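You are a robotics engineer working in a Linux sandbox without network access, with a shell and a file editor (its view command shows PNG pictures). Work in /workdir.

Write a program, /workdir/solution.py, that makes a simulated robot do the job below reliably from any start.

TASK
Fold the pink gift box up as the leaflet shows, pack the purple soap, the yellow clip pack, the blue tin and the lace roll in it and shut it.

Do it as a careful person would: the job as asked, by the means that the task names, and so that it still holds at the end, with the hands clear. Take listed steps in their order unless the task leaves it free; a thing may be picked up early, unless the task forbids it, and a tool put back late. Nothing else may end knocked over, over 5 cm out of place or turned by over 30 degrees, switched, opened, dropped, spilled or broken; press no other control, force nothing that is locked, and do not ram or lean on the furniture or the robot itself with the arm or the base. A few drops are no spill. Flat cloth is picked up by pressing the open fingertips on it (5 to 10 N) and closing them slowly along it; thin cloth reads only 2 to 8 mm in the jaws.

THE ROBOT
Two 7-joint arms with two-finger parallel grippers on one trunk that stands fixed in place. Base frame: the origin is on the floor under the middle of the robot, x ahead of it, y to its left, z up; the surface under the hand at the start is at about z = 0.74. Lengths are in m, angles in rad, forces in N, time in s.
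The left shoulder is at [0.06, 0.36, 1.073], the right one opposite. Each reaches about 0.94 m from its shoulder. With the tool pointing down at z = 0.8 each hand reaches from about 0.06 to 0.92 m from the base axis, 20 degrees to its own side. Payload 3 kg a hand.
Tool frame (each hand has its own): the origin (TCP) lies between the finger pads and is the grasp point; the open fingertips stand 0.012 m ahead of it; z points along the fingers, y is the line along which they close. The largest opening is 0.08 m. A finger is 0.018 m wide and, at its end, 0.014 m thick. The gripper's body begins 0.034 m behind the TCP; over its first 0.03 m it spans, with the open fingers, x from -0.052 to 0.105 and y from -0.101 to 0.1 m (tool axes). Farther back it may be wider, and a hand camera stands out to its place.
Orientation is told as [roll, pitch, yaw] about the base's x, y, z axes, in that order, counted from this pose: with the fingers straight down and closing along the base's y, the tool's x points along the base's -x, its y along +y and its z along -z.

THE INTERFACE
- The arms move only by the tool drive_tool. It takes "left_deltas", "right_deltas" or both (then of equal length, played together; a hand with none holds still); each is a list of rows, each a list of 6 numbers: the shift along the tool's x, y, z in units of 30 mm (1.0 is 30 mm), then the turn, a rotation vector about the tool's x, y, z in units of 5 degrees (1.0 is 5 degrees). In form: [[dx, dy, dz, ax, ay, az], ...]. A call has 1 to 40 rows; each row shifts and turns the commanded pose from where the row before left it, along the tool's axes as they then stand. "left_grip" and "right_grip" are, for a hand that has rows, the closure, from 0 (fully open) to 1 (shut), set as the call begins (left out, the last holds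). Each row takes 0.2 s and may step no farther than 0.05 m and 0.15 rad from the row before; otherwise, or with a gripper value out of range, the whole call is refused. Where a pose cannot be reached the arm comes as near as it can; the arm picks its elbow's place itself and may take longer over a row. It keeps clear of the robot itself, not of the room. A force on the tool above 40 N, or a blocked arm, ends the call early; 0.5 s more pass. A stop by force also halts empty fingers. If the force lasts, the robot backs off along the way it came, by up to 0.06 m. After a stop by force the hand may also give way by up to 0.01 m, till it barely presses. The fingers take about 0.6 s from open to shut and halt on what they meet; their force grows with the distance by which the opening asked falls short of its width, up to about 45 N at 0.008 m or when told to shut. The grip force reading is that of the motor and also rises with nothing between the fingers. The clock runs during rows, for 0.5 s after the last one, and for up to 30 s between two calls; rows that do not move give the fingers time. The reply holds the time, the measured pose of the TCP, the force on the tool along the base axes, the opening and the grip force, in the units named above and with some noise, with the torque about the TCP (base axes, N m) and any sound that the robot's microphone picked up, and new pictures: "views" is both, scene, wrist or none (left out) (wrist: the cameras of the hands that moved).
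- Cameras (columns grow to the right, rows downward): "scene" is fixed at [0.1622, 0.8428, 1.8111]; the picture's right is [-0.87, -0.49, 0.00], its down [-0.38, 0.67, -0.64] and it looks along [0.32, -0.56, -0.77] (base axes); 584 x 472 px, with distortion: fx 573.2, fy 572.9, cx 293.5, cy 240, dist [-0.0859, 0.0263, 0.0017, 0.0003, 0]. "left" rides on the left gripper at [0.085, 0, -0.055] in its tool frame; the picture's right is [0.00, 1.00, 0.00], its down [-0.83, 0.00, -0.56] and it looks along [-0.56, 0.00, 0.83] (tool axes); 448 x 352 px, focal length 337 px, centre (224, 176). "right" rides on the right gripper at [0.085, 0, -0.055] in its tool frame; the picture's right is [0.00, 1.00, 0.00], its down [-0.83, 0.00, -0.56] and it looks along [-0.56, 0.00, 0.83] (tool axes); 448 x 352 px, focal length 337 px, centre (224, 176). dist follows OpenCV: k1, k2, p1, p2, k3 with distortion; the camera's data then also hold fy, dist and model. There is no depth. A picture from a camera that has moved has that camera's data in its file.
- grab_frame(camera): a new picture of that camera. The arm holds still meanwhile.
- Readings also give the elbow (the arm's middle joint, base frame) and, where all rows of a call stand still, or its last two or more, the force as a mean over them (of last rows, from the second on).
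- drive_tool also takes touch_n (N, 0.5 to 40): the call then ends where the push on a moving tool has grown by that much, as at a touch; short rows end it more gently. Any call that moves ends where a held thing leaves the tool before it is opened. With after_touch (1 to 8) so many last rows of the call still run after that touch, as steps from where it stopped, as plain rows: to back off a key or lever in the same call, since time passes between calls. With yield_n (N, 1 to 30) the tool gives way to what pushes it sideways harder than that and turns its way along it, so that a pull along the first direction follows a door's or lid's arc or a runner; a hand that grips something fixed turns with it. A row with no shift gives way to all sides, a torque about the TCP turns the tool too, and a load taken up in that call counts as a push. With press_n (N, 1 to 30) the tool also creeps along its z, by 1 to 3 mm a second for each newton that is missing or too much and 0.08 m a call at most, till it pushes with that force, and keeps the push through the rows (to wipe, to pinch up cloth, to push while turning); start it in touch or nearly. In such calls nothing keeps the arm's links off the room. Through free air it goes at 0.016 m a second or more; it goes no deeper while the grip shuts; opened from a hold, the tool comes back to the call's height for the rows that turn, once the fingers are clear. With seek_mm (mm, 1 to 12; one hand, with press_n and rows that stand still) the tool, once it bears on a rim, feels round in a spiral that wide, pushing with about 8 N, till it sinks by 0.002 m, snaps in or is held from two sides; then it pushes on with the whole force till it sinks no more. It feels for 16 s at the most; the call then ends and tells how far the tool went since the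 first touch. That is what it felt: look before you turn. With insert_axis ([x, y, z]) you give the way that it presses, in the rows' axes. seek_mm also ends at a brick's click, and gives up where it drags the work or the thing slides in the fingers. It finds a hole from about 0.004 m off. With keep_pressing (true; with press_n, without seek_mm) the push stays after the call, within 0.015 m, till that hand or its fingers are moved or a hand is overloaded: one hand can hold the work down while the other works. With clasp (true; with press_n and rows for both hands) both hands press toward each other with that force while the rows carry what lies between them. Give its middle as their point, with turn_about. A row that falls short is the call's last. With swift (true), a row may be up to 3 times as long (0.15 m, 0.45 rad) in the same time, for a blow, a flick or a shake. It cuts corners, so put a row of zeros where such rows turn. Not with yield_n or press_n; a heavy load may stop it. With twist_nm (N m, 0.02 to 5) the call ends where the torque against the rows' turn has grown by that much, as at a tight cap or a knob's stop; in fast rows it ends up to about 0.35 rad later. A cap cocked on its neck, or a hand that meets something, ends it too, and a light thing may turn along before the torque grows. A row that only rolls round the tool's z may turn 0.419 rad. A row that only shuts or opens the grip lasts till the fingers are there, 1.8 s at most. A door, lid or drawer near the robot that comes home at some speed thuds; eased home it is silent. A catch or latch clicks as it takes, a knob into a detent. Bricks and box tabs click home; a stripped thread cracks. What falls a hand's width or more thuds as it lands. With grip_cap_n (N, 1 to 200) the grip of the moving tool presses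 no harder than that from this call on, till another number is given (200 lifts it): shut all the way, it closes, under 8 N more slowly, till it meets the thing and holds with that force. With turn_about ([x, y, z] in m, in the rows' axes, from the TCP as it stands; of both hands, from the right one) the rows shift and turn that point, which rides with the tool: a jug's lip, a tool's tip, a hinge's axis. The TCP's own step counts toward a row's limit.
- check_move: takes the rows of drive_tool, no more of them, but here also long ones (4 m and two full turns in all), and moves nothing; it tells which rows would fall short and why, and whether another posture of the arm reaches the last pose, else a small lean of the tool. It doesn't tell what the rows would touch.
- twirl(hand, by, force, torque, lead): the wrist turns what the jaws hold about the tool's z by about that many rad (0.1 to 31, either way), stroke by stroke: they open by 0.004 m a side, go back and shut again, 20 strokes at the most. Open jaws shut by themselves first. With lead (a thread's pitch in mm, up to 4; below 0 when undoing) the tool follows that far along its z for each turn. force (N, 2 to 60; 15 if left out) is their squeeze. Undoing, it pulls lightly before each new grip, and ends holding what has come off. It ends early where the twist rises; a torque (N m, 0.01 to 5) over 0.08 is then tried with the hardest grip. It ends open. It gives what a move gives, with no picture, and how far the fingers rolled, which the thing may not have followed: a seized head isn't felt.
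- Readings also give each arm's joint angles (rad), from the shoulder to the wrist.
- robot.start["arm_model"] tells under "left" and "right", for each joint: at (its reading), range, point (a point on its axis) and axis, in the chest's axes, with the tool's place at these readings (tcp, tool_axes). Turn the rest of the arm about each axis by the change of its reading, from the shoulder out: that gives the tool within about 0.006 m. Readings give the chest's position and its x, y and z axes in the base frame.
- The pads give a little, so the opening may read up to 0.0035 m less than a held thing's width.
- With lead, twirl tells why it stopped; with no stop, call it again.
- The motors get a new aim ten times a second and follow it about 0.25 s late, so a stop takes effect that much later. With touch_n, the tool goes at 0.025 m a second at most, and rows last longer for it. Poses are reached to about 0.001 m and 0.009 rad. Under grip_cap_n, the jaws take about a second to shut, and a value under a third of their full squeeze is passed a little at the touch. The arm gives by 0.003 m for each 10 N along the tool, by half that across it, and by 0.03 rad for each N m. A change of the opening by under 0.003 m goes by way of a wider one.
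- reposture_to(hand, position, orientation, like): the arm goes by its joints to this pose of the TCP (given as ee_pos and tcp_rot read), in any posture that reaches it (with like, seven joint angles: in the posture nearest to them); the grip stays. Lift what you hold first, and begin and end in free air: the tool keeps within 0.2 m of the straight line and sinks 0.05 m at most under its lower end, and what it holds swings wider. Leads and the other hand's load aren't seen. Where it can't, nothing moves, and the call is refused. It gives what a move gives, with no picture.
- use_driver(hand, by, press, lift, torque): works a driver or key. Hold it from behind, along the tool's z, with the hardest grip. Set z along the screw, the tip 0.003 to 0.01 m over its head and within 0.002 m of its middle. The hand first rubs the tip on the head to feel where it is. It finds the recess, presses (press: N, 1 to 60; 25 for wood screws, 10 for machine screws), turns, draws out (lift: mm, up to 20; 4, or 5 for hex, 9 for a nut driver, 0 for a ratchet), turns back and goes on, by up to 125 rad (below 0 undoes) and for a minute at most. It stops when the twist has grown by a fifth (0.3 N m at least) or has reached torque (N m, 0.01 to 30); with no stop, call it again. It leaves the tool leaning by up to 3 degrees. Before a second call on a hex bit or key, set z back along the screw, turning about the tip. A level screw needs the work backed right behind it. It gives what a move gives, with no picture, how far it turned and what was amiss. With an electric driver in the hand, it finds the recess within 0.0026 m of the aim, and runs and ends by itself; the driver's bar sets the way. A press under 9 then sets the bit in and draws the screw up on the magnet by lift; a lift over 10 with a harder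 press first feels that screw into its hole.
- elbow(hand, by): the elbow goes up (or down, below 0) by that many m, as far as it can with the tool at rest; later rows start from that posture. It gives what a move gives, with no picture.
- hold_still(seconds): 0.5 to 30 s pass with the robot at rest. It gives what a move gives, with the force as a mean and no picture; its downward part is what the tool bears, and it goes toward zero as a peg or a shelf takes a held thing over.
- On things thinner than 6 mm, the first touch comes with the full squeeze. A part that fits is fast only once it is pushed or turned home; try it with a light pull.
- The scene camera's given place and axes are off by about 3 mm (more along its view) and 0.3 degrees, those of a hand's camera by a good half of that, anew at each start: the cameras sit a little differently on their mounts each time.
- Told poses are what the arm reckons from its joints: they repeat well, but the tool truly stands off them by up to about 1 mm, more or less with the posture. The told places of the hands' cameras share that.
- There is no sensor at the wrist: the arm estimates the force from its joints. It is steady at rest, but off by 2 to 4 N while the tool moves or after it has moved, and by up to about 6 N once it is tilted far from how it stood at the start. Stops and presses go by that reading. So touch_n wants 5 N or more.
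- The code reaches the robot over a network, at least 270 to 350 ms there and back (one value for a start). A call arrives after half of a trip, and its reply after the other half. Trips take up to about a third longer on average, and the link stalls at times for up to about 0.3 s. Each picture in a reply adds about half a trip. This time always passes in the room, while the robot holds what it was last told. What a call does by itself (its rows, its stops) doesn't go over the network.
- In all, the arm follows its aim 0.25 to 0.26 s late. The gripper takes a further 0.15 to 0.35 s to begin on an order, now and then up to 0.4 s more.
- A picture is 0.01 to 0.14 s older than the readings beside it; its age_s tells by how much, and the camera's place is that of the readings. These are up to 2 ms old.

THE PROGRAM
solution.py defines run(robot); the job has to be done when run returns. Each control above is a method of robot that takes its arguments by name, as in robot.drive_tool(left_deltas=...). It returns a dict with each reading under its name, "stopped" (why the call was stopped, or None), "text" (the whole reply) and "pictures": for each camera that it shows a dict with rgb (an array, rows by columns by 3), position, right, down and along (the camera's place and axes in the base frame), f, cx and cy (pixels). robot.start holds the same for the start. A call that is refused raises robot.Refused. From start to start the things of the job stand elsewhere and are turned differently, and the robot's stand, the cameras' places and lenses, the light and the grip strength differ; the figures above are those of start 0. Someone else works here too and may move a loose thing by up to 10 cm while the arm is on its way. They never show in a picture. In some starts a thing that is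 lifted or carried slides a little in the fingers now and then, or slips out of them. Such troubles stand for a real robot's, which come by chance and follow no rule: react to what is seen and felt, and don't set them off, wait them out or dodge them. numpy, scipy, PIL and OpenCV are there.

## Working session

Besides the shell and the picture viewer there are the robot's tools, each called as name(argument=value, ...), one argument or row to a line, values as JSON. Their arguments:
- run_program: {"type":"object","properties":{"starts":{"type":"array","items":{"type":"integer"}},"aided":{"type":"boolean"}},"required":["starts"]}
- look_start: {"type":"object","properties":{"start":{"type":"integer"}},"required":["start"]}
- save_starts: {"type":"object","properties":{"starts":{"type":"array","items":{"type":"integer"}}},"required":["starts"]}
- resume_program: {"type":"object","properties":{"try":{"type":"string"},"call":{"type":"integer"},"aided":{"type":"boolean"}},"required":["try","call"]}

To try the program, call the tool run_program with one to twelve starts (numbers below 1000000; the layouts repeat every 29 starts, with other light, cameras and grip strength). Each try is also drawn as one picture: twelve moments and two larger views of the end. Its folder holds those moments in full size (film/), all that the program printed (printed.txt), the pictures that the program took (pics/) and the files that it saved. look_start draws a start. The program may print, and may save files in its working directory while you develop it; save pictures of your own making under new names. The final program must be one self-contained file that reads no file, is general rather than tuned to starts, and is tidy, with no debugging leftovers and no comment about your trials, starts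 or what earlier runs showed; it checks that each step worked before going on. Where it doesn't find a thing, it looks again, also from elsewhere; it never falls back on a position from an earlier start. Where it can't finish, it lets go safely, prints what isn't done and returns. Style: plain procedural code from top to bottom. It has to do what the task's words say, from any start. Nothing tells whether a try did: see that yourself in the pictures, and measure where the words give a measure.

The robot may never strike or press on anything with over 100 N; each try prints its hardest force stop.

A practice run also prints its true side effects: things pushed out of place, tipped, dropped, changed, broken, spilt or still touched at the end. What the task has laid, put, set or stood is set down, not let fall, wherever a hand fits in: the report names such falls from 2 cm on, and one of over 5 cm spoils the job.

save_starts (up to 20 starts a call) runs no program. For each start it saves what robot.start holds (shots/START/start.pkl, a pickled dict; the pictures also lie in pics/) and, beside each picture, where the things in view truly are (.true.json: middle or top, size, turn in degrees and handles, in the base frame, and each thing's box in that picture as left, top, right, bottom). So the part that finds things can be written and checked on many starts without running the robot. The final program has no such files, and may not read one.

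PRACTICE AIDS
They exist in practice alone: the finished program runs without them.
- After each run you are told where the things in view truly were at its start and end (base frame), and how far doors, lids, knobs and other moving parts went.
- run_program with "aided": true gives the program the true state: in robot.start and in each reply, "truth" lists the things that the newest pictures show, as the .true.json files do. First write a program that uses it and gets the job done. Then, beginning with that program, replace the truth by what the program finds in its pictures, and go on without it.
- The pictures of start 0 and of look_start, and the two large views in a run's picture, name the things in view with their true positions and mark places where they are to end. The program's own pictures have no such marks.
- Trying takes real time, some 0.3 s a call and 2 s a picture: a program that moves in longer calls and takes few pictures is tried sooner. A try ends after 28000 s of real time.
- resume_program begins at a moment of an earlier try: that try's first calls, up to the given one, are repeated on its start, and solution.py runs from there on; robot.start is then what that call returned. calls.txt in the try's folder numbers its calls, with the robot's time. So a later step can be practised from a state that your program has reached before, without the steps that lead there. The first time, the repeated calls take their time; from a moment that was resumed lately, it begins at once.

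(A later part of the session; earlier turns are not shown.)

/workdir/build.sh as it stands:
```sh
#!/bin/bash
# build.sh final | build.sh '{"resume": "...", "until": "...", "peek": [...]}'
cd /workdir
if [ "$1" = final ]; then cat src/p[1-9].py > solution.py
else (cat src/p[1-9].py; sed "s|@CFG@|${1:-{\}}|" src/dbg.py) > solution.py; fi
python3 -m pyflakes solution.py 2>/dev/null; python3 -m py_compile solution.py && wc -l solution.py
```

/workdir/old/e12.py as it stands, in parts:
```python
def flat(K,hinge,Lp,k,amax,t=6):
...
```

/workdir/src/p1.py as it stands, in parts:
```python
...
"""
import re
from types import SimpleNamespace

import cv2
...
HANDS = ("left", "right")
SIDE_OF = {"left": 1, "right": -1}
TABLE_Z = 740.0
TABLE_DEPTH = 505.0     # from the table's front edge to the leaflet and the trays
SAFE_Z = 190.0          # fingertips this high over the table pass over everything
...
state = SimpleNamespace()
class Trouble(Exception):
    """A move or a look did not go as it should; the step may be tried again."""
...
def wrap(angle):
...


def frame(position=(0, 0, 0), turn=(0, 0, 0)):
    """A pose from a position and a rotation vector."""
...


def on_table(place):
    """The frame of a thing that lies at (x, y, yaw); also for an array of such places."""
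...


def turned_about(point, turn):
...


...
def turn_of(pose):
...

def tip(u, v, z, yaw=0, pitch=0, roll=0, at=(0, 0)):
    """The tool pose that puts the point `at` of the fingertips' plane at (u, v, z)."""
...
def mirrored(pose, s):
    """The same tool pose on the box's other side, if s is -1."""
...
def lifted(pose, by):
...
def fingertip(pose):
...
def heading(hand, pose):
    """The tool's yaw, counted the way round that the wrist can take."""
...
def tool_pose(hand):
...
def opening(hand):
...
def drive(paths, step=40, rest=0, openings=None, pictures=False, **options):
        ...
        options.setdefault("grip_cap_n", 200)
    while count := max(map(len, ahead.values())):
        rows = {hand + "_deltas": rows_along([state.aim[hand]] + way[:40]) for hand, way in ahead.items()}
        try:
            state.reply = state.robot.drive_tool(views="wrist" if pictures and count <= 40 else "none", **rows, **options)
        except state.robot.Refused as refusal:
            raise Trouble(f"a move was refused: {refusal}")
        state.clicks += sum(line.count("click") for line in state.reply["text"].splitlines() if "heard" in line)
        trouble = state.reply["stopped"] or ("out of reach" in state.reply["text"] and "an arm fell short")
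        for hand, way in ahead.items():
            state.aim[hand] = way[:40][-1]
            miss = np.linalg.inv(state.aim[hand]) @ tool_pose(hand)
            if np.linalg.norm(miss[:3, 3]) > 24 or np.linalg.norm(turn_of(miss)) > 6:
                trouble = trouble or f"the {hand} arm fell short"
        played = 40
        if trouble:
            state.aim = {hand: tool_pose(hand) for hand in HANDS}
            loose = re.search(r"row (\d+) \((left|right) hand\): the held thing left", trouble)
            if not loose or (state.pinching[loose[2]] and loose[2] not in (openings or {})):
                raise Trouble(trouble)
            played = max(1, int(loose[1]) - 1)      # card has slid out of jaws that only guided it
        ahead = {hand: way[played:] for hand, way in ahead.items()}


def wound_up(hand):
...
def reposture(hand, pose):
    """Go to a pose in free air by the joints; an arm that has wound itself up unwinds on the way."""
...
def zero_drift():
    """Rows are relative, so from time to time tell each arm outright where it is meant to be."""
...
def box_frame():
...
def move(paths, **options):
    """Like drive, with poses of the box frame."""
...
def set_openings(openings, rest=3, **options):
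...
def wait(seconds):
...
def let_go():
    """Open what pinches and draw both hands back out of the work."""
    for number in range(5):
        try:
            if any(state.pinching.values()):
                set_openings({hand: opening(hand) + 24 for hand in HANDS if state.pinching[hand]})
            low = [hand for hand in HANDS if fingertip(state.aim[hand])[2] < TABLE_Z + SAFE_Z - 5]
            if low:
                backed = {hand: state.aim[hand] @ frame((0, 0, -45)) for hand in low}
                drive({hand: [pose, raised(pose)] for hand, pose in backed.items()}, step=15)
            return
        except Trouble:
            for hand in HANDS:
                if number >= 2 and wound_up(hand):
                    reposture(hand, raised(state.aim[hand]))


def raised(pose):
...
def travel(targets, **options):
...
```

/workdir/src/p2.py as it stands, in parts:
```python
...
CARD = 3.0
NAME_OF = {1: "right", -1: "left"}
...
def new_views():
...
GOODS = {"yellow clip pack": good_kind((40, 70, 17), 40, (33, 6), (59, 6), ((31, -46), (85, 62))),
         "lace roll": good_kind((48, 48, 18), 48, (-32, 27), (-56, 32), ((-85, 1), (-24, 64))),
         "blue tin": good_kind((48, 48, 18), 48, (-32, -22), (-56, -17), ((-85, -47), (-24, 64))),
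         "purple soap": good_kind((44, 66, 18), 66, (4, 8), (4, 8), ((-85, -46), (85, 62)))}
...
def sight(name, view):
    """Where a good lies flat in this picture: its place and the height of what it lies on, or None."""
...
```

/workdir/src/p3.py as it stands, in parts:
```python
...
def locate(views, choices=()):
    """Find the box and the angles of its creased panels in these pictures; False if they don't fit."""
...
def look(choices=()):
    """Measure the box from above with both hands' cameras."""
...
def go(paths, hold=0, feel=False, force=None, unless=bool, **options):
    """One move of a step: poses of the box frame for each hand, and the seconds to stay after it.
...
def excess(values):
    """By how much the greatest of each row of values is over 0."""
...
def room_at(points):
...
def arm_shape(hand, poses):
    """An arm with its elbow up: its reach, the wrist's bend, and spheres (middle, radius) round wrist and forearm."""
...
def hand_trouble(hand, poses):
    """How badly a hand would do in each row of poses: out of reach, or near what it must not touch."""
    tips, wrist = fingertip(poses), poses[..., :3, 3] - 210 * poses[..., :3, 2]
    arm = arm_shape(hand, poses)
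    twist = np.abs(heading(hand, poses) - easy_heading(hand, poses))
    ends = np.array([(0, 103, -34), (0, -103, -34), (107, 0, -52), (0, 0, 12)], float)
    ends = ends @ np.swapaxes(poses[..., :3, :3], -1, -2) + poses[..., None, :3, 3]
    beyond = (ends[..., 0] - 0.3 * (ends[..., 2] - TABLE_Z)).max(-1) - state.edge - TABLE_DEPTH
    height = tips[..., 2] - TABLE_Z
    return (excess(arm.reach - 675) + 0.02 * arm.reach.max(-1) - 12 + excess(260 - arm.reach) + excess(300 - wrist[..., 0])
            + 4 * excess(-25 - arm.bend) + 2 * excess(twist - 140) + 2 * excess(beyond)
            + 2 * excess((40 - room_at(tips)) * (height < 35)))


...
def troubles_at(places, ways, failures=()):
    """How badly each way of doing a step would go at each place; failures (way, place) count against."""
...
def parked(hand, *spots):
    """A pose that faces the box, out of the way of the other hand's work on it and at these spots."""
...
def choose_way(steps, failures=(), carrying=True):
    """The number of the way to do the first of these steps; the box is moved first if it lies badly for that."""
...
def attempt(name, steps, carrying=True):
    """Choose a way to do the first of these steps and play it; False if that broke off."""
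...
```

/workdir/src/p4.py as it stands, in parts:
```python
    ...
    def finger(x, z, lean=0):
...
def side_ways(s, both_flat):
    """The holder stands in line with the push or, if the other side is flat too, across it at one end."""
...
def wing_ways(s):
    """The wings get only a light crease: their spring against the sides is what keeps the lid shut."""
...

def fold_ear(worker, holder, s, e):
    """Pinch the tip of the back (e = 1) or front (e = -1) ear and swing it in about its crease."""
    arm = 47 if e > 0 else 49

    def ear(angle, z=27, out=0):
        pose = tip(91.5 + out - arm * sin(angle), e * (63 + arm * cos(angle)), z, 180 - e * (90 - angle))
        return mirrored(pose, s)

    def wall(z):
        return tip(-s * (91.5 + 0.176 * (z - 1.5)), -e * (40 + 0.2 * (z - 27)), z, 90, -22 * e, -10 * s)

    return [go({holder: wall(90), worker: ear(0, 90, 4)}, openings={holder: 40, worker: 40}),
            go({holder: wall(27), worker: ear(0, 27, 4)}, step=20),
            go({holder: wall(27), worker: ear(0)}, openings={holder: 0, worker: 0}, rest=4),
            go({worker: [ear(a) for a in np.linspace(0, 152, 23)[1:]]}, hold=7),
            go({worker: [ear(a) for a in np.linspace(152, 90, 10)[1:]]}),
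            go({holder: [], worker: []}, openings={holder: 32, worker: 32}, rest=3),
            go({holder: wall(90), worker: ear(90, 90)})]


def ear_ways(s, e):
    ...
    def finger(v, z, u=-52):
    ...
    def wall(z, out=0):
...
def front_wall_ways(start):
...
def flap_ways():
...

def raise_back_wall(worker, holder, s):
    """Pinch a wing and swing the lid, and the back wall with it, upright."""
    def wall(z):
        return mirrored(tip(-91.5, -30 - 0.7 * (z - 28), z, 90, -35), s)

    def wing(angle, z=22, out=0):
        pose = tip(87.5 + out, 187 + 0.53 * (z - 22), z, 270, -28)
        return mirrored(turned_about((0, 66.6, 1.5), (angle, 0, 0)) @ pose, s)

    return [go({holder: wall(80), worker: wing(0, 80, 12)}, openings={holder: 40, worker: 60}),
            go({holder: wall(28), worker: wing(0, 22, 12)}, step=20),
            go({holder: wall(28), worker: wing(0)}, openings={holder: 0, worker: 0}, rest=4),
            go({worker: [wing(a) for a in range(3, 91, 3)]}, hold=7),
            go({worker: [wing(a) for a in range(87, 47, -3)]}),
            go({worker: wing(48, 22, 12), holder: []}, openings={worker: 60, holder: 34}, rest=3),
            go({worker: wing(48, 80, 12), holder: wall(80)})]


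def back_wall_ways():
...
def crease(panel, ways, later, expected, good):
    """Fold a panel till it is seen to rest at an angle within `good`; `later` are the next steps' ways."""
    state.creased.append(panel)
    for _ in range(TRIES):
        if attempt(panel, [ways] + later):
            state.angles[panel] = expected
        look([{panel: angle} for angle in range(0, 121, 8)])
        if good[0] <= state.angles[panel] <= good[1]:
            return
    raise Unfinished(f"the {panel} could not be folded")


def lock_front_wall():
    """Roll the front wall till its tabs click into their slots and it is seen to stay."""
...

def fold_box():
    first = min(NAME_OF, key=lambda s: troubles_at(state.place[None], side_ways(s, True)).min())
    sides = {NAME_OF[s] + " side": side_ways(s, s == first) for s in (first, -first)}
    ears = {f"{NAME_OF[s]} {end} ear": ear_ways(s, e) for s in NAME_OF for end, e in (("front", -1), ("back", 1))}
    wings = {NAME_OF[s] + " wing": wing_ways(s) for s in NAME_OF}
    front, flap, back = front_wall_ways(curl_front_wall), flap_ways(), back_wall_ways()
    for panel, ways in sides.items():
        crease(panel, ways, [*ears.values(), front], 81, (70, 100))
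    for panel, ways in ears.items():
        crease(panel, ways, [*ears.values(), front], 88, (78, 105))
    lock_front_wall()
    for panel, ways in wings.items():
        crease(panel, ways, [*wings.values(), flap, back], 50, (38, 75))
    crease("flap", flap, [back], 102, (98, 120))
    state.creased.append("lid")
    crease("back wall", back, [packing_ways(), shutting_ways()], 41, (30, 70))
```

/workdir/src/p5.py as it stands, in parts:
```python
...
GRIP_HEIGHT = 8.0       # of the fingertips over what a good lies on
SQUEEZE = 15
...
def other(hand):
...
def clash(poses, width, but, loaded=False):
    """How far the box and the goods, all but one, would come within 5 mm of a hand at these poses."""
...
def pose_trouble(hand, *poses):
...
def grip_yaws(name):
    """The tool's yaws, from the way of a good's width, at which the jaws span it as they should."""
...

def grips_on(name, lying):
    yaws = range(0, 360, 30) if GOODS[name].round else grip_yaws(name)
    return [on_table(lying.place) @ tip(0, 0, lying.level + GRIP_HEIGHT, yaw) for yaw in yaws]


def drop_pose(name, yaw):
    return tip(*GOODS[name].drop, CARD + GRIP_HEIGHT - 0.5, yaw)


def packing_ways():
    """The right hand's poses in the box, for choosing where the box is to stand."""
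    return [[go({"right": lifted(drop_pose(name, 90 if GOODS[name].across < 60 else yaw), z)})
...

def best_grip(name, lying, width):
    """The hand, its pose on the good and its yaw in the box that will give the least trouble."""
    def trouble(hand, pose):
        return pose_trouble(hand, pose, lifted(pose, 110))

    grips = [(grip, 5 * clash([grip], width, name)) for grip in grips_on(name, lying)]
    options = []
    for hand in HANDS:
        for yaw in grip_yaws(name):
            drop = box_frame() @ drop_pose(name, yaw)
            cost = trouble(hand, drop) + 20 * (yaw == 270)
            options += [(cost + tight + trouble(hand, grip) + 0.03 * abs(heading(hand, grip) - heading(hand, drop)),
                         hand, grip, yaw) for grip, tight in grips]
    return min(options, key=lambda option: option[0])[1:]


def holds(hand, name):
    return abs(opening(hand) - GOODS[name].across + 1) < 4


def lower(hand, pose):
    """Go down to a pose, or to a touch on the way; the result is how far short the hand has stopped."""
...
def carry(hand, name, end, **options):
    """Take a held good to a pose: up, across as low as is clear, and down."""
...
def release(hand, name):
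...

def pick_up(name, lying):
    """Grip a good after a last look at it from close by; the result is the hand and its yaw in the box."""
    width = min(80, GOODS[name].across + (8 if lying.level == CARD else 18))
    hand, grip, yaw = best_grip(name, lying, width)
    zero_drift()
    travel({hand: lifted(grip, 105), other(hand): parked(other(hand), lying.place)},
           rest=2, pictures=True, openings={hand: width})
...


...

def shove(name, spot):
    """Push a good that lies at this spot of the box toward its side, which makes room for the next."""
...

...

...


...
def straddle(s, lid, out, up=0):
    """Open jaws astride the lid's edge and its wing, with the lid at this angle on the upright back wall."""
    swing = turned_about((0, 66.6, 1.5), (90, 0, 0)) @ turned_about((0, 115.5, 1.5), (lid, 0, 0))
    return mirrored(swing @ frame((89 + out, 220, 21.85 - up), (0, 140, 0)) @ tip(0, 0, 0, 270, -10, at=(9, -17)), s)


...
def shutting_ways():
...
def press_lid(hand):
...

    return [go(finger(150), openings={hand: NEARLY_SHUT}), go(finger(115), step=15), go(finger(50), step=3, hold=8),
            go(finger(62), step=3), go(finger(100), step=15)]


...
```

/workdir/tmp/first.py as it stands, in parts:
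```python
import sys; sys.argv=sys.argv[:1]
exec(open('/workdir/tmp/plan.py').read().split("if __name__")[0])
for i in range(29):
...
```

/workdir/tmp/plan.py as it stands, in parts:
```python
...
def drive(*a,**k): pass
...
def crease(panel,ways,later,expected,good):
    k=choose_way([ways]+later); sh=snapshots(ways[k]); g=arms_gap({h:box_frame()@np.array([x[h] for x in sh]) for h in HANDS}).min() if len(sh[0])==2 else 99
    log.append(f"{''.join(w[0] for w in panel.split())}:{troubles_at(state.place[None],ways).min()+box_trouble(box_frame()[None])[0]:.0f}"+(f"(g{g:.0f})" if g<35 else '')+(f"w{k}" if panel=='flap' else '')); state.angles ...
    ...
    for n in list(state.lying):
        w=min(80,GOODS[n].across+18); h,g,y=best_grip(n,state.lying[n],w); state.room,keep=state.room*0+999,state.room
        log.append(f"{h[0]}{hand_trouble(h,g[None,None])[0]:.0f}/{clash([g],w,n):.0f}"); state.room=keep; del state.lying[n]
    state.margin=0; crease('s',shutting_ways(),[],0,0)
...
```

```bash
cd /workdir && python3 - <<'E'
def sub(f,*pairs):
    s=open(f).read()
    for a,b in pairs:
        assert s.count(a)==1,(f,a,s.count(a))
        s=s.replace(a,b)
    open(f,'w').write(s)
sub('src/p1.py',
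('import re\nfrom types','import re\nfrom functools import partial\nfrom types'),
('''        trouble = state.reply["stopped"] or ("out of reach" in state.reply["text"] and "an arm fell short")
        for hand, way in ahead.items():
            state.aim[hand] = way[:40][-1]
            miss = np.linalg.inv(state.aim[hand]) @ tool_pose(hand)
            if np.linalg.norm(miss[:3, 3]) > 24 or np.linalg.norm(turn_of(miss)) > 6:
                trouble = trouble or f"the {hand} arm fell short"
        played = 40
''','''        trouble, played = state.reply["stopped"], 40
        for hand, way in ahead.items():
            short = f"{hand} hand out of reach" in state.reply["text"]
            state.aim[hand] = tool_pose(hand) if short else way[:40][-1]
            miss = np.linalg.inv(way[:40][-1]) @ tool_pose(hand)
            if np.linalg.norm(miss[:3, 3]) > (14 if short else 24) or np.linalg.norm(turn_of(miss)) > 6:
                trouble = trouble or f"the {hand} arm fell short"
'''),
('''    """Open what pinches and draw both hands back out of the work."""
    for number in range(5):
        try:
            if any(state.pinching.values()):
                set_openings({hand: opening(hand) + 24 for hand in HANDS if state.pinching[hand]})
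            low = [hand for hand in HANDS if fingertip(state.aim[hand])[2] < TABLE_Z + SAFE_Z - 5]
            if low:
                backed = {hand: state.aim[hand] @ frame((0, 0, -45)) for hand in low}
                drive({hand: [pose, raised(pose)] for hand, pose in backed.items()}, step=15)
            return
        except Trouble:
            for hand in HANDS:
                if number >= 2 and wound_up(hand):
                    reposture(hand, raised(state.aim[hand]))
''','''    """Open what pinches and draw both hands back out of the work; if that is blocked, also apart."""
    for number, apart in enumerate((0, 30, 30, 0, 50, 50)):
        try:
            if any(state.pinching.values()):
                set_openings({hand: opening(hand) + 24 for hand in HANDS if state.pinching[hand]})
            low = [hand for hand in HANDS if fingertip(state.aim[hand])[2] < TABLE_Z + SAFE_Z - 5]
            if low:
                if apart:
                    drive({hand: frame((0, SIDE_OF[hand] * apart, 10)) @ state.aim[hand] for hand in HANDS}, step=10)
                backed = {hand: state.aim[hand] @ frame((0, 0, -45)) for hand in low}
                drive({hand: [pose, raised(pose)] for hand, pose in backed.items()}, step=15)
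            return
        except Trouble:
            for hand in HANDS:
                if number >= 2 and wound_up(hand):
                    reposture(hand, raised(state.aim[hand]))
'''))
sub('src/p3.py',
('''    tips, wrist = fingertip(poses), poses[..., :3, 3] - 210 * poses[..., :3, 2]
    arm = arm_shape(hand, poses)
''','''    wrist, arm = poses[..., :3, 3] - 210 * poses[..., :3, 2], arm_shape(hand, poses)
'''),
('''    beyond = (ends[..., 0] - 0.3 * (ends[..., 2] - TABLE_Z)).max(-1) - state.edge - TABLE_DEPTH
    height = tips[..., 2] - TABLE_Z
''','''    heights = ends[..., 2] - TABLE_Z
    beyond = (ends[..., 0] - 0.3 * heights).max(-1) - state.edge - TABLE_DEPTH
    crowding = np.max([(40 - room_at(ends[..., k, :])) * (heights[..., k] < 35) for k in range(4)], 0)
'''),
('''2 * excess(beyond)
            + 2 * excess((40 - room_at(tips)) * (height < 35)))''','''2 * excess(beyond) + 2 * excess(crowding))'''))
sub('src/p4.py',
('''    arm = 47 if e > 0 else 49
''','''    arm, first = 47 if e > 0 else 49, np.clip(state.angles[ear_name(s, e)], 0, 100)
'''),
('''    return [go({holder: wall(90), worker: ear(0, 90, 4)}, openings={holder: 40, worker: 40}),
            go({holder: wall(27), worker: ear(0, 27, 4)}, step=20),
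            go({holder: wall(27), worker: ear(0)}, openings={holder: 0, worker: 0}, rest=4),
            go({worker: [ear(a) for a in np.linspace(0, 152, 23)[1:]]}, hold=7),''','''    return [go({holder: wall(90), worker: ear(first, 90, 4)}, openings={holder: 40, worker: 40}),
            go({holder: wall(27), worker: ear(first, 27, 4)}, step=20),
            go({holder: wall(27), worker: ear(first)}, openings={holder: 0, worker: 0}, rest=4),
            go({worker: [ear(a) for a in np.linspace(first, 152, 23)[1:]]}, hold=7),'''),
('''def fold_ear(worker''','''def ear_name(s, e):
    return f"{NAME_OF[s]} {'back' if e > 0 else 'front'} ear"


def fold_ear(worker'''),
('''        return mirrored(turned_about((0, 66.6, 1.5), (angle, 0, 0)) @ pose, s)

    return [go({holder: wall(80), worker: wing(0, 80, 12)}, openings={holder: 40, worker: 60}),
            go({holder: wall(28), worker: wing(0, 22, 12)}, step=20),
            go({holder: wall(28), worker: wing(0)}, openings={holder: 0, worker: 0}, rest=4),
            go({worker: [wing(a) for a in range(3, 91, 3)]}, hold=7),''','''        return mirrored(lid_swing(angle, state.angles["lid"]) @ pose, s)

    first = state.angles["back wall"]
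    return [go({holder: wall(80), worker: wing(first, 80, 12)}, openings={holder: 40, worker: 60}),
            go({holder: wall(28), worker: wing(first, 22, 12)}, step=20),
            go({holder: wall(28), worker: wing(first)}, openings={holder: 0, worker: 0}, rest=4),
            go({worker: [wing(a) for a in np.linspace(first, 90, 31)[1:]]}, hold=7),'''),
('''def raise_back_wall(''','''def lid_swing(back, lid):
    """What takes the flat lid to where it is with the back wall and the lid at these angles."""
    return turned_about((0, 66.6, 1.5), (back, 0, 0)) @ turned_about((0, 115.5, 1.5), (lid, 0, 0))


def raise_back_wall('''),
('''    """Fold a panel till it is seen to rest at an angle within `good`; `later` are the next steps' ways."""''',
'''    """Fold a panel by one of ways() till it is seen to rest within `good`; `later` are the next steps' ways."""'''),
('attempt(panel, [ways] + later)','attempt(panel, [ways()] + later)'))
s=open('src/p4.py').read()
s=s[:s.index('def fold_box')]+'''def fold_box():
    """Sides, ears, front wall and back wall; the wings and the flap are creased while the lid still lies flat."""
    first = min(NAME_OF, key=lambda s: troubles_at(state.place[None], side_ways(s, True)).min())
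    ears = [(s, e) for s in NAME_OF for e in (-1, 1)]
    later = [ear_ways(s, e) for s, e in ears] + [front_wall_ways(curl_front_wall)]
    for s in (first, -first):
        crease(NAME_OF[s] + " side", partial(side_ways, s, s == first), later, 81, (70, 100))
    for s, e in ears:
        later.pop(0)
        crease(ear_name(s, e), partial(ear_ways, s, e), later, 88, (78, 105))
    lock_front_wall()
    later = [wing_ways(s) for s in NAME_OF] + [flap_ways(), back_wall_ways()]
    for s in NAME_OF:
        later.pop(0)
        crease(NAME_OF[s] + " wing", partial(wing_ways, s), later, 50, (38, 75))
    crease("flap", flap_ways, later[1:], 102, (98, 120))
    state.creased.append("lid")
    crease("back wall", back_wall_ways, [packing_ways(), shutting_ways()], 41, (26, 70))
'''
open('src/p4.py','w').write(s)
s=open('src/p5.py').read()
a=s.index('def grips_on'); b=s.index('def drop_pose')
s=s[:a]+'''def grips_on(name, lying):
    """The ways of gripping a good: the hand's pose, its shift from the good's middle and the jaws' opening."""
    kind = GOODS[name]
    yaws = range(0, 360, 30) if kind.round else grip_yaws(name)
    shifts = (0,) if kind.round else np.linspace(-1, 1, 5) * (sum(kind.size[:2]) - kind.across - 22) / 2
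    return [SimpleNamespace(pose=on_table(lying.place) @ tip(0, 0, lying.level + GRIP_HEIGHT, yaw) @ frame((shift, 0, 0)),
                            shift=shift, width=min(80, kind.across + spare))
            for yaw in yaws for shift in shifts for spare in (18, 12, 7)]


'''+s[b:]
a=s.index('def best_grip'); b=s.index('def holds(')
s=s[:a]+'''def best_grip(name, lying):
    """The hand, its grip and its pose in the box that will give the least trouble and have not failed yet."""
    def trouble(hand, pose):
        return pose_trouble(hand, pose, lifted(pose, 110))

    failures, options = state.tried.setdefault(name, []), []
    for grip in grips_on(name, lying):
        cost = 5 * clash([grip.pose], grip.width, name) + 0.3 * abs(grip.shift) - 0.5 * grip.width
        cost += 10 * sum(np.abs(grip.pose - pose)[:2].max() < 4 for pose in failures)
        for hand in HANDS:
            for yaw in grip_yaws(name):
                drop = drop_pose(name, yaw) @ frame((grip.shift, 0, 0))
                end = box_frame() @ drop
                swing = abs(heading(hand, grip.pose) - heading(hand, end))
                options.append((cost + trouble(hand, grip.pose) + trouble(hand, end) + 20 * (yaw == 270) + 0.03 * swing,
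                                hand, grip, drop))
    return min(options, key=lambda option: option[0])[1:]


'''+s[b:]
a=s.index('def pick_up'); b=s.index('def shove')
s=s[:a]+'''def pick_up(name, lying, hand, grip):
    """Grip a good after a last look at it from close by."""
    zero_drift()
    travel({hand: lifted(grip.pose, 105), other(hand): parked(other(hand), lying.place)},
           rest=2, pictures=True, openings={hand: grip.width})
    closer = next(sight(name, view) for view in new_views() if view.hand == hand)
    if closer is None or np.linalg.norm(closer.place[:2] - lying.place[:2]) > 6:
        state.doubts += 1
        if lying.level != CARD and state.doubts < (4 if closer else 2):
            raise Trouble("it is not where it was")
        closer = lying
    state.doubts = 0
    turn = 0 if GOODS[name].round else wrap(2 * (closer.place[2] - lying.place[2])) / 2
    pose = on_table((*closer.place[:2], lying.place[2] + turn)) @ np.linalg.inv(on_table(lying.place)) @ grip.pose
    pose = lifted(pose, closer.level - lying.level)
    drive({hand: [lifted(pose, 60), lifted(pose, 50 if lying.level == CARD else 22)]}, step=20)
    if lower(hand, pose) > 2:
        state.tried[name].append(grip.pose)
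        raise Trouble("a finger came down on something")
    set_openings({hand: 0}, rest=7, grip_cap_n=SQUEEZE)
    if not holds(hand, name):
        raise Trouble("the jaws did not close on it squarely")


def put_in(name, lying):
    """Move a good into the box. If it can't be set down there, it goes back to where it was."""
    hand, grip, drop = best_grip(name, lying)
    pick_up(name, lying, hand, grip)
    taken_from = state.aim[hand]
    try:
        for _ in range(3):
            place = state.place
            carry(hand, name, box_frame() @ lifted(drop, 120), rest=2, pictures=True)
            if not locate(new_views()):
                raise Trouble("the box is not where it was")
            if np.linalg.norm(state.place[:2] - place[:2]) < 15:
                break
        move({hand: [lifted(drop, 100), lifted(drop, 58)]}, step=20)
        if lower(hand, box_frame() @ drop) > 7 or not holds(hand, name):
            raise Trouble("it did not go in")
        release(hand, name)
    except Trouble:
        state.expected[name] = state.aim[hand][:2, 3]
        wait(1)
        if state.pinching[hand] and opening(hand) > 10:
            carry(hand, name, lifted(taken_from, 30))
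            lower(hand, taken_from)
            release(hand, name)
        look()
        raise


'''+s[b:]
s=s.replace('''    swing = turned_about((0, 66.6, 1.5), (90, 0, 0)) @ turned_about((0, 115.5, 1.5), (lid, 0, 0))
    return mirrored(swing @ frame((89 + out, 220, 21.85 - up), (0, 140, 0)) @ tip(0, 0, 0, 270, -10, at=(9, -17)), s)''','''    pose = frame((89 + out, 220, 21.85 - up), (0, 140, 0)) @ tip(0, 0, 0, 270, -10, at=(9, -17))
    return mirrored(lid_swing(90, lid) @ pose, s)''')
s=s.replace("go(finger(50), step=3, hold=8)","go(finger(51), step=3, hold=8)")
open('src/p5.py','w').write(s)
s=open('tmp/plan.py').read()
s=s.replace("    k=choose_way([ways]+later)","    ways=ways() if callable(ways) else ways\n    k=choose_way([ways]+later)")
s=s.replace("w=min(80,GOODS[n].across+18); h,g,y=best_grip(n,state.lying[n],w);","h,G,y=best_grip(n,state.lying[n]); g,w=G.pose,G.width;").replace('/{clash([g],w,n):.0f}")','/{clash([g],w,n):.0f}"+(f"s{G.shift}" if G.shift else "")+(f"w{w}" if w<min(80,GOODS[n].across+18) else ""))')
open('tmp/plan.py','w').write(s)
E
./build.sh '{}'; (python3 tmp/plan.py $(seq 0 14) > tmp/pa.txt &  python3 tmp/plan.py $(seq 15 28) > tmp/pb.txt; wait); cat tmp/pa.txt tmp/pb.txt
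```

```text
1899 solution.py
0 300 rs:-3 [216,100,-70] ls:-7 rfe:-4 rbe:3 lfe:-3 lbe:-6 fw:-3 [144,40,-50] rw:-2 lw:-3 f:-2(g31)w0 [180,140,-50] bw:-5 p:0 r1/0s-24.0 l1/0 r-1/0 r5/0s-11.0 [216,100,-70] s:-0 5s
1 300 ls:-6 rs:-3 [204,40,-60] rfe:-6 rbe:-5 lfe:-3 lbe:-7 fw:-6 [180,-20,-50] rw:-1 lw:-2 f:-2w0 [180,140,-50] bw:-5 p:0 r38/0s24.0 r-2/0 r-0/0 r-0/0s-11.0 [216,100,-70] s:-0 7s
2 300 rs:22 [216,40,-70] ls:-8 rfe:-5 rbe:-5 lfe:-3 lbe:-6 fw:-3 [180,-20,-50] rw:-1 lw:-2 f:-2w0 [180,140,-50] bw:-5 p:0 r-2/0s24.0 r-0/0 r0/0 r-2/0s11.0 [216,100,-70] s:-0 7s
3 250 ls:-6 rs:-3 [240,80,-50] rfe:-6 rbe:1 lfe:12 lbe:-7 fw:-6 [60,0,-90] rw:-7 lw:-7 f:13w1 [228,140,-50] bw:-5 p:0 r-4/0s24.0 r-3/0 r-4/0 r-3/0s11.0 [252,100,-70] s:13 5s
4 250 ls:-5 rs:-4 rfe:-3(g32) rbe:-2 [216,120,-50] lfe:-2 lbe:-8 fw:10 [60,80,-90] rw:-6 [60,120,-90] lw:-6 f:-4w1 [228,140,-50] bw:-5 p:0 l0/0s24.0 r-2/0 r-1/0 l0/0s11.0 [252,100,-70] s:13 5s
5 400 ls:-4 [120,60,-80] rs:-7 rfe:-4 rbe:-6 lfe:-4 lbe:-6 fw:-4 rw:1 [72,0,-50] lw:-2 f:-2(g35)w0 [168,60,-60] bw:-2 p:0 r-2/0s24.0 r1/0 r0/0 r-1/0s11.0 [108,100,-70] s:-1 6s
6 250 rs:-9 ls:-7 rfe:-9 [240,0,-130] rbe:-7 lfe:7 lbe:11(g27) fw:5 rw:14 [60,20,-90] lw:-7 f:9w1 [228,140,-50] bw:-5 p:0 r-4/0s-24.0 l1/0 r-6/0 r-5/0s-11.0 [252,100,-70] s:13 5s
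7 400 ls:-4 [144,180,-80] rs:-6 rfe:-2 [156,160,-90] rbe:-4 lfe:-3 lbe:-4 fw:3 [60,280,-130] rw:-2 lw:-1 f:-3w1 [72,160,-50] bw:-4 p:0 l-1/0s24.0 r-1/0 r-0/0 l0/0s-11.0 [108,120,-70] s:2(g32) 5s
8 250 rs:-7 [156,180,-90] ls:-9 rfe:-0 [192,260,-120] rbe:-6 [216,140,-50] lfe:15 lbe:15 fw:10 [60,200,-90] rw:-6 [60,160,-70] lw:-6 [72,40,-50] f:-6(g34)w0 [228,180,-50] bw:-2 p:10 l-2/0s24.0 l0/0 l-1/0 l0/0s-11.0 [276,160,-60] s:20 5s
9 350 rs:12 ls:12 rfe:-4 [192,120,-90] rbe:-5 lfe:-3 lbe:-5 fw:-3 rw:11 [72,100,-60] lw:-3 [60,240,-130] f:-5w1 [132,140,-50] bw:-4 [192,160,-60] p:1 r-2/0s-24.0 l-1/0 r-4/0 l-1/0s11.0 s:12 4s
10 300 ls:-7 rs:-6 rfe:-4 [216,80,-70] rbe:-5 lfe:-3 lbe:-6 fw:-3 [132,60,-50] rw:-3 lw:-3 f:-2(g29)w0 [180,140,-50] bw:-5 p:0 r-4/0s24.0 l-0/0 r-5/0 r-3/0s-11.0 [216,100,-70] s:-0 5s
11 300 rs:-5 [216,40,-70] ls:-8 rfe:-5 rbe:-5 lfe:-3 lbe:-6 fw:-3 [180,40,-60] rw:1 lw:4 f:13(g23)w0 [180,140,-50] bw:-5 p:0 l-1/0s24.0 r-5/0 r-5/0 l1/0s-11.0 [216,100,-70] s:-0 6s
12 250 rs:-10 ls:-8 rfe:-6 [240,100,-50] rbe:10 lfe:14 lbe:-7 fw:-6 [60,160,-120] rw:-7 lw:-7 [228,80,-50] f:4(g26)w0 bw:13 [276,160,-60] p:1 l-0/0s24.0 r-2/0 r-0/0 l0/0s-11.0 [252,100,-70] s:13 4s
13 350 rs:-4 [180,100,-90] ls:-7 rfe:-3 rbe:-5 lfe:-4 lbe:-5 fw:-4 rw:1 lw:1 [156,60,-50] f:1(g28)w0 bw:8 [156,100,-70] p:-0 r-1/0s-24.0 r-3/0 r-1/0 r-3/0s-11.0 s:0 4s
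14 300 ls:-5 [156,140,-50] rs:-7 rfe:-7 [216,240,-100] rbe:-4 lfe:4 lbe:-4(g28) [192,140,-50] fw:-6 [60,220,-130] rw:-6 lw:-5 [168,100,-50] f:8(g24)w0 bw:14 [216,200,-60] p:5 l-0/0s24.0 r0/0 r4/0 l1/0s-11.0 [240,140,-60] s:5 5s
15 350 ls:15 [144,180,-70] rs:-7 rfe:-4 [72,300,-120] rbe:-6 [120,120,-50] lfe:1 lbe:-3 fw:6 [60,80,-50] rw:-3 [60,260,-90] lw:-1 [120,120,-50] f:13(g23)w0 bw:5 [168,180,-60] p:1 r1/0s-24.0 l-1/0 l1/0 l-0/0s11.0 [192,140,-60] s:3 6s
16 300 ls:-5 [216,80,-70] rs:-7 rfe:-5 rbe:-5 lfe:-3 lbe:-6 fw:-3 [180,40,-60] rw:1 lw:4 f:13(g23)w0 [180,140,-50] bw:-5 p:0 r-2/0s-24.0 l0/0 r-4/0 l1/0s11.0 [216,100,-70] s:-0 6s
17 350 ls:-1 [180,100,-90] rs:-7 rfe:-3 rbe:-5 lfe:-4 lbe:-5 fw:-4 rw:1 lw:1 [156,60,-50] f:1(g28)w0 bw:8 [156,100,-70] p:-0 r-3/0s24.0 r-3/0 r-2/0 r-4/0s11.0 s:0 4s
18 300 ls:-4 [216,100,-70] rs:-6 rfe:-4 rbe:3 lfe:-3 lbe:-6 fw:-3 [132,60,-50] rw:-3 lw:-3 f:-2(g29)w0 [180,140,-50] bw:-5 p:0 r-4/0s24.0 r-2/0 l0/0 r-2/0s11.0 [216,100,-70] s:-0 5s
19 250 ls:-10 rs:-9 rfe:-8 [240,80,-50] rbe:1 lfe:12 lbe:-7 fw:-6 [60,20,-90] rw:-7 [60,60,-90] lw:-7 f:0w1 [228,140,-50] bw:-5 p:0 l1/0s-24.0 r-4/0 r-5/0 r-5/0s11.0 [252,100,-70] s:13 6s
20 250 ls:-5 rs:-1 [240,140,-50] rfe:-6 [192,200,-120] rbe:-7 [228,120,-60] lfe:-2 lbe:-5 [240,140,-50] fw:-6 [60,140,-90] rw:-6 [60,100,-70] lw:-6 [72,40,-50] f:-6(g34)w0 [228,160,-50] bw:-4 p:0 r-5/0s24.0 l-1/0 l-2/0 r-3/0s11.0 [252,100,-70] s:13 7s
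21 350 ls:-4 rs:-1 [156,40,-60] rfe:-6 rbe:-5 lfe:-3 lbe:-7 fw:-6 [132,20,-60] rw:-1 lw:-1 f:9(g24)w0 [228,60,-60] bw:-1 p:0 r-6/0s24.0 r-3/0 r-3/0 r-5/0s11.0 [168,100,-70] s:-0 6s
22 400 ls:-3 [132,80,-90] rs:-7 rfe:-3 rbe:-5 lfe:-4 lbe:-5 fw:-4 rw:1 [72,40,-60] lw:-1 f:12(g23)w0 [168,60,-60] bw:-2 [108,100,-70] p:0 r-3/0s24.0 r-1/0 r-3/0 r-2/0s11.0 s:-1 5s
23 350 ls:-3 rs:-3 rfe:-1 rbe:-0 lfe:12 lbe:1 [144,40,-50] fw:-6 [132,20,-60] rw:-1 lw:-1 f:9(g24)w0 [228,60,-60] bw:-1 p:0 r-3/0s-24.0 r-4/0 r-5/0 r-3/0s-11.0 [168,100,-70] s:-0 5s
24 350 ls:-1 [180,40,-90] rs:-7 rfe:-4 rbe:-6 lfe:-4 lbe:-5 fw:-4 rw:1 [132,-20,-50] lw:-2 f:-2w0 [228,60,-60] bw:-1 p:0 r-2/0s24.0 r1/0 r-1/0 r0/0s11.0 [168,100,-70] s:-0 5s
25 300 rs:-6 [216,140,-60] ls:-6 rfe:5 [228,120,-90] rbe:4 lfe:2 lbe:6 fw:10 [96,80,-50] rw:-4 lw:-4 f:-1(g27)w0 [180,140,-50] bw:-5 [228,180,-60] p:1 l0/0s-24.0 l-1/0 r-4/0 l-1/0s11.0 [216,120,-70] s:2(g32) 6s
26 300 rs:-1 [216,120,-80] ls:-5 rfe:-4 [228,120,-90] rbe:4 lfe:2 lbe:1 fw:10 [60,140,-90] rw:-4 lw:-3 [108,220,-130] f:-5w1 [180,180,-50] bw:-3 p:1 r-4/0s-24.0 l-1/0 l-1/0 l0/0s11.0 [216,100,-70] s:-0 6s
27 300 rs:-6 ls:-6 rfe:-2 [228,140,-90] rbe:6 lfe:2 lbe:1 [192,160,-50] fw:-5 [60,260,-130] rw:-5 lw:-4 [108,260,-130] f:-5w1 [180,180,-50] bw:-3 p:1 l-1/0s24.0 l0/0 l1/0 l-2/0s11.0 [216,100,-70] s:-0 5s
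28 250 rs:1 ls:2 rfe:6 [156,240,-130] rbe:-7 [216,120,-50] lfe:-2 lbe:-8 fw:10 [60,140,-90] rw:-6 [60,100,-70] lw:-6 [228,100,-50] f:9(g24)w0 bw:8 [276,160,-60] p:1 r-1/0s-24.0 l-1/0 l1/0 l0/0s11.0 [252,100,-70] s:13 5s
```

```bash
cd /workdir && cat > tmp/sub.py <<'E'
def sub(f,*pairs):
    s=open(f).read()
    for a,b in pairs:
        assert s.count(a)==1,(f,a,s.count(a))
        s=s.replace(a,b)
    open(f,'w').write(s)
E
python3 - <<'E'
exec(open('tmp/sub.py').read())
sub('src/p4.py',("""    for s, e in ears:
        later.pop(0)
""","""    for s, e in ears:
"""),("""    for s in NAME_OF:
        later.pop(0)
""","""    for s in NAME_OF:
"""),("later[1:], 102","later[-1:], 102"))
sub('src/p5.py',("return pose_trouble(hand, pose, lifted(pose, 110))","return pose_trouble(hand, lifted(pose, 25), lifted(pose, 110))"))
E
(python3 tmp/plan.py $(seq 0 14) > tmp/pa.txt &  python3 tmp/plan.py $(seq 15 28) > tmp/pb.txt; wait); cat tmp/pa.txt tmp/pb.txt | sed 's/.* fw:/fw:/'; ls runs/084_start55/ck_* runs/084_start38/ck_* runs/084_start34/ck_*| tr '\n' ' ' | sed 's/runs.084_//g'
```

```text
fw:-3 [132,60,-50] rw:-3 lw:-3 f:-2(g29)w0 [180,140,-50] bw:-5 p:0 r0/0 l1/0 r-1/0 r6/0 [216,100,-70] s:-0 5s
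fw:-6 [180,-20,-50] rw:-1 lw:-2 f:-2w0 [180,140,-50] bw:-5 p:0 r38/0s24.0 r-2/0 r-0/0 r-0/0 [216,100,-70] s:-0 7s
fw:-3 [180,-20,-50] rw:-1 lw:-2 f:-2w0 [180,140,-50] bw:-5 p:0 r-1/0 r-0/0 r0/0 r-2/0 [216,100,-70] s:-0 7s
fw:-6 [60,0,-90] rw:-7 lw:-7 f:13w1 [228,140,-50] bw:-5 p:0 r-4/0 r-3/0 r-4/0 r-3/0 [252,100,-70] s:13 7s
fw:-6 [60,80,-90] rw:-6 [60,120,-90] lw:-6 f:-4w1 [228,140,-50] bw:-5 p:0 l1/0 r-2/0 r-1/0 l0/0 [252,100,-70] s:13 6s
fw:-4 rw:1 [72,0,-50] lw:-2 f:-2(g35)w0 [168,60,-60] bw:-2 p:0 r-1/0 r1/0 r0/0 r-1/0 [108,100,-70] s:-1 6s
fw:-6 [60,0,-90] rw:-7 lw:11 f:13w1 [228,140,-50] bw:-5 p:0 r-5/0 l1/0 r-6/0 r-5/0 [252,100,-70] s:13 6s
fw:3 [60,280,-130] rw:-2 lw:-1 f:-3w1 [72,160,-50] bw:-4 p:0 l-0/0 r-1/0 r-0/0 l0/0 [108,120,-70] s:2(g32) 6s
fw:-5 [60,200,-90] rw:-6 [144,100,-50] lw:-4 f:5(g25)w0 [228,180,-50] bw:-2 p:10 l-2/0 l0/0 l-1/0 l-0/0 [276,160,-60] s:20 7s
fw:-3 rw:11 [72,100,-60] lw:-3 [60,240,-130] f:-5w1 [132,140,-50] bw:-4 [192,160,-60] p:1 r-2/0 l-1/0 r-4/0 l-1/0 s:12 5s
fw:-3 [132,60,-50] rw:-3 lw:-3 f:-2(g29)w0 [180,140,-50] bw:-5 p:0 r-4/0 l-0/0 r-5/0 r-3/0 [216,100,-70] s:-0 6s
fw:-3 [180,40,-60] rw:1 lw:4 f:13(g23)w0 [180,140,-50] bw:-5 p:0 r-6/0 r-5/0 r-5/0 l1/0 [216,100,-70] s:-0 7s
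fw:-6 [60,160,-120] rw:-7 lw:-7 [228,80,-50] f:4(g26)w0 bw:13 [276,160,-60] p:1 l0/0 r-2/0 r-0/0 l0/0 [252,100,-70] s:13 4s
fw:-4 rw:1 lw:1 [156,60,-50] f:1(g28)w0 bw:8 [156,100,-70] p:-0 r-1/0 r-3/0 r-1/0 r-3/0 s:0 4s
fw:-6 [108,100,-50] rw:-3 lw:-0 f:6(g25)w0 [180,140,-50] bw:-5 [216,200,-60] p:5 l0/0 r0/0 r4/0 l1/0 [240,140,-60] s:5 6s
fw:-6 [60,80,-50] rw:-3 [60,260,-90] lw:-1 [120,120,-50] f:13(g23)w0 bw:5 [168,180,-60] p:1 l1/0 l-1/0 l1/0 l0/0 [192,140,-60] s:3 7s
fw:-3 [180,40,-60] rw:1 lw:4 f:13(g23)w0 [180,140,-50] bw:-5 p:0 r-2/0 l0/0 r-4/0 l1/0 [216,100,-70] s:-0 6s
fw:-4 rw:1 lw:1 [156,60,-50] f:1(g28)w0 bw:8 [156,100,-70] p:-0 r-3/0 r-3/0 r-2/0 r-4/0 s:0 5s
fw:-3 [132,60,-50] rw:-3 lw:-3 f:-2(g29)w0 [180,140,-50] bw:-5 p:0 r-4/0 r-2/0 l0/0 r-2/0 [216,100,-70] s:-0 6s
fw:-6 [60,20,-90] rw:-7 [60,60,-90] lw:-7 f:0w1 [228,140,-50] bw:-5 p:0 r-6/0 r-4/0 r-5/0 r-5/0 [252,100,-70] s:13 7s
fw:-6 [60,140,-90] rw:-6 [60,100,-70] lw:-6 [72,40,-50] f:-6(g34)w0 [228,160,-50] bw:-4 p:0 r-5/0 l-1/0 l-2/0 r-4/0 [252,100,-70] s:13 9s
fw:-6 [132,20,-60] rw:-1 lw:-1 f:9(g24)w0 [228,60,-60] bw:-1 p:0 r-5/0 r-3/0 r-3/0 r-5/0 [168,100,-70] s:-0 7s
fw:-4 rw:1 [72,40,-60] lw:-1 f:12(g23)w0 [168,60,-60] bw:-2 [108,100,-70] p:0 r-3/0 r-1/0 r-3/0 r-2/0 s:-1 6s
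fw:-6 [132,20,-60] rw:-1 lw:-1 f:9(g24)w0 [228,60,-60] bw:-1 p:0 r-3/0 r-4/0 r-5/0 r-3/0 [168,100,-70] s:-0 6s
fw:-4 rw:1 [132,-20,-50] lw:-2 f:-2w0 [228,60,-60] bw:-1 p:0 r-2/0 r1/0 r-1/0 r-0/0 [168,100,-70] s:-0 7s
fw:10 [96,80,-50] rw:-4 lw:-4 f:-1(g27)w0 [180,140,-50] bw:-5 [228,180,-60] p:1 l0/0 l-1/0 r-4/0 l-1/0 [216,120,-70] s:2(g32) 7s
fw:-5 [96,100,-50] rw:-4 lw:-4 f:5(g25)w0 [180,180,-50] bw:-3 p:1 r-4/0 l-1/0 l-1/0 l0/0 [216,100,-70] s:-0 7s
fw:-5 [96,100,-50] rw:-4 lw:-4 f:5(g25)w0 [180,180,-50] bw:-3 p:1 l-1/0 l0/0 l1/0 l-1/0 [216,100,-70] s:-0 4s
fw:-6 [60,140,-90] rw:-6 [156,60,-50] lw:-4 f:-3(g29)w0 [228,140,-50] bw:-5 p:0 r-1/0 l-1/0 l1/0 l0/0 [252,100,-70] s:13 6s
start34/ck_0.pkl start34/ck_106.pkl start34/ck_141.pkl start34/ck_151.pkl start34/ck_173.pkl start34/ck_194.pkl start34/ck_217.pkl start34/ck_227.pkl start34/ck_239.pkl start34/ck_240.pkl start34/ck_264.pkl start34/ck_28.pkl start34/ck_287.pkl start34/ck_3.pkl start34/ck_310.pkl start34/ck_320.pkl start34/ck_334.pkl start34/ck_344.pkl start34/ck_365.pkl start34/ck_376.pkl start34/ck_38.pkl start34/ck_58.pkl start34/ck_70.pkl start34/ck_82.pkl start34/ck_94.pkl start38/ck_0.pkl start38/ck_110.pkl start38/ck_145.pkl start38/ck_168.pkl start38/ck_190.pkl start38/ck_200.pkl start38/ck_221.pkl start38/ck_228.pkl start38/ck_256.pkl start38/ck_26.pkl start38/ck_270.pkl start38/ck_287.pkl start38/ck_3.pkl start38/ck_46.pkl start38/ck_61.pkl start38/ck_71.pkl start38/ck_86.pkl start38/ck_98.pkl start55/ck_0.pkl start55/ck_100.pkl start55/ck_112.pkl start55/ck_124.pkl start55/ck_134.pkl start55/ck_170.pkl start55/ck_180.pkl start55/ck_201.pkl start55/ck_221.pkl start55/ck_23.pkl start55/ck_241.pkl start55/ck_251.pkl start55/ck_263.pkl start55/ck_264.pkl start55/ck_3.pkl start55/ck_33.pkl start55/ck_56.pkl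 start55/ck_68.pkl start55/ck_78.pkl start55/ck_90.pkl 
```

```bash
cd /workdir && ./build.sh '{"resume":"/workdir/runs/084_start55/ck_264.pkl","until":"blue tin"}'
```

```text
1897 solution.py
```

resume_program(
  try="084_start55",
  call=264,
  aided=true,
)

```text
start 55: the program ran to its end; ended at 1009 s after 72 calls; force stops 0; side effects: gift lace was dropped, not set down; lace roll was let fall 6 cm into its place; picture: runs/085_start55/film.png
truly, at the start (base frame, m): pink gift box middle [0.519, 0.229, 0.741], turned -6.0 degrees; purple soap middle [0.554, -0.127, 0.757], turned -121.0 degrees; pink gift box inside top [0.519, 0.231, 0.743], turned -6.0 degrees; yellow clip pack middle [0.512, -0.199, 0.756], turned -121.0 degrees; blue tin middle [0.433, -0.153, 0.757], turned -121.0 degrees; lace roll middle [0.476, -0.08, 0.757], turned -121.0 degrees; pink gift box right side middle [0.635, 0.217, 0.741], turned to 0.0 degrees (shut 90.0, open 0.0); pink gift box right back ear middle [0.644, 0.308, 0.741], turned to 0.0 degrees (shut 90.0, open 0.0); box leaflet middle [0.872, 0.188, 0.873], turned -89.0 degrees; pink gift box right front ear middle [0.625, 0.125, 0.741], turned to -0.0 degrees (shut 90.0, open 0.0); pink gift box back wall middle [0.528, 0.32, 0.741], turned to -0.0 degrees (shut 90.0, open 0.0); pink gift box right lid wing middle [0.642, 0.398, 0.741], turned to 0.0 degrees (shut 90.0, open 0.0); pink gift box front wall middle [0.51, 0.138, 0.741], turned to -0.0 degrees (shut 90.0, open 0.0); pink gift box lid middle [0.537, 0.406, 0.741], turned to -0.0 degrees (shut 90.0, open 0.0); pink gift box wall top middle [0.507, 0.111, 0.741], turned to -0.0 degrees (shut 90.0, open 0.0); board of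 goods middle [0.496, -0.141, 0.744], turned -121.0 degrees
truly, at the end (base frame, m): pink gift box middle [0.465, 0.156, 0.741], turned -49.0 degrees; purple soap middle [0.554, -0.127, 0.757], turned -121.0 degrees; pink gift box inside top [0.466, 0.157, 0.743], turned -49.0 degrees; yellow clip pack middle [0.508, 0.114, 0.751], turned -49.0 degrees; blue tin middle [0.433, -0.153, 0.757], turned -121.0 degrees; lace roll middle [0.449, 0.217, 0.752], turned -117.0 degrees; pink gift box lid flap middle [0.604, 0.277, 0.862], turned to 102.8 degrees (shut 90.0, open 0.0); pink gift box wall top middle [0.417, 0.114, 0.791], turned to 81.8 degrees (shut 90.0, open 0.0); pink gift box left lid wing middle [0.511, 0.326, 0.823], turned to 53.2 degrees (shut 90.0, open 0.0); pink gift box lid middle [0.581, 0.257, 0.81], turned to 3.5 degrees (shut 90.0, open 0.0); pink gift box left back ear middle [0.471, 0.246, 0.766], turned to 89.2 degrees (shut 90.0, open 0.0); pink gift box left side middle [0.405, 0.225, 0.766], turned to 89.9 degrees (shut 90.0, open 0.0); pink gift box inner wall middle [0.42, 0.117, 0.767], turned to 97.3 degrees (shut 90.0, open 0.0); pink gift box left front ear middle [0.376, 0.161, 0.766], turned to 89.6 degrees (shut 90.0, open 0.0); pink gift box front wall middle [0.414, 0.112, 0.766], turned to 89.5 degrees (shut 90.0, open 0.0); pink gift box back wall middle [0.53, 0.213, 0.756], turned to 36.3 degrees (shut 90.0, open 0.0)
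truly, parts that move: pink gift box right side turns from 90 (shut) to 0 (open) degrees: 0 at the start, 0 to 134.9 on the way, 89.3 at the end; pink gift box right back ear turns from 90 (shut) to 0 (open) degrees: 0 at the start, -1.3 to 149.6 on the way, 88.5 at the end; pink gift box right front ear turns from 90 (shut) to 0 (open) degrees: -0 at the start, -1.3 to 151.7 on the way, 89.6 at the end; pink gift box back wall turns from 90 (shut) to 0 (open) degrees: -0 at the start, -0.6 to 36.6 on the way, 36.3 at the end; pink gift box right lid wing turns from 90 (shut) to 0 (open) degrees: 0 at the start, 0 to 95.3 on the way, 51 at the end; pink gift box front wall turns from 90 (shut) to 0 (open) degrees: -0 at the start, -0 to 90.5 on the way, 89.5 at the end; pink gift box lid turns from 90 (shut) to 0 (open) degrees: -0 at the start, -0 to 15 on the way, 3.5 at the end; pink gift box wall top turns from 90 (shut) to 0 (open) degrees: -0 at the start, -0 to 98 on the way, 81.8 at the end
yellow clip pack: a finger came down on something
lace roll: stopped in row 7 (left hand): the held thing left the tool; the commanded pose is now the measured one
```

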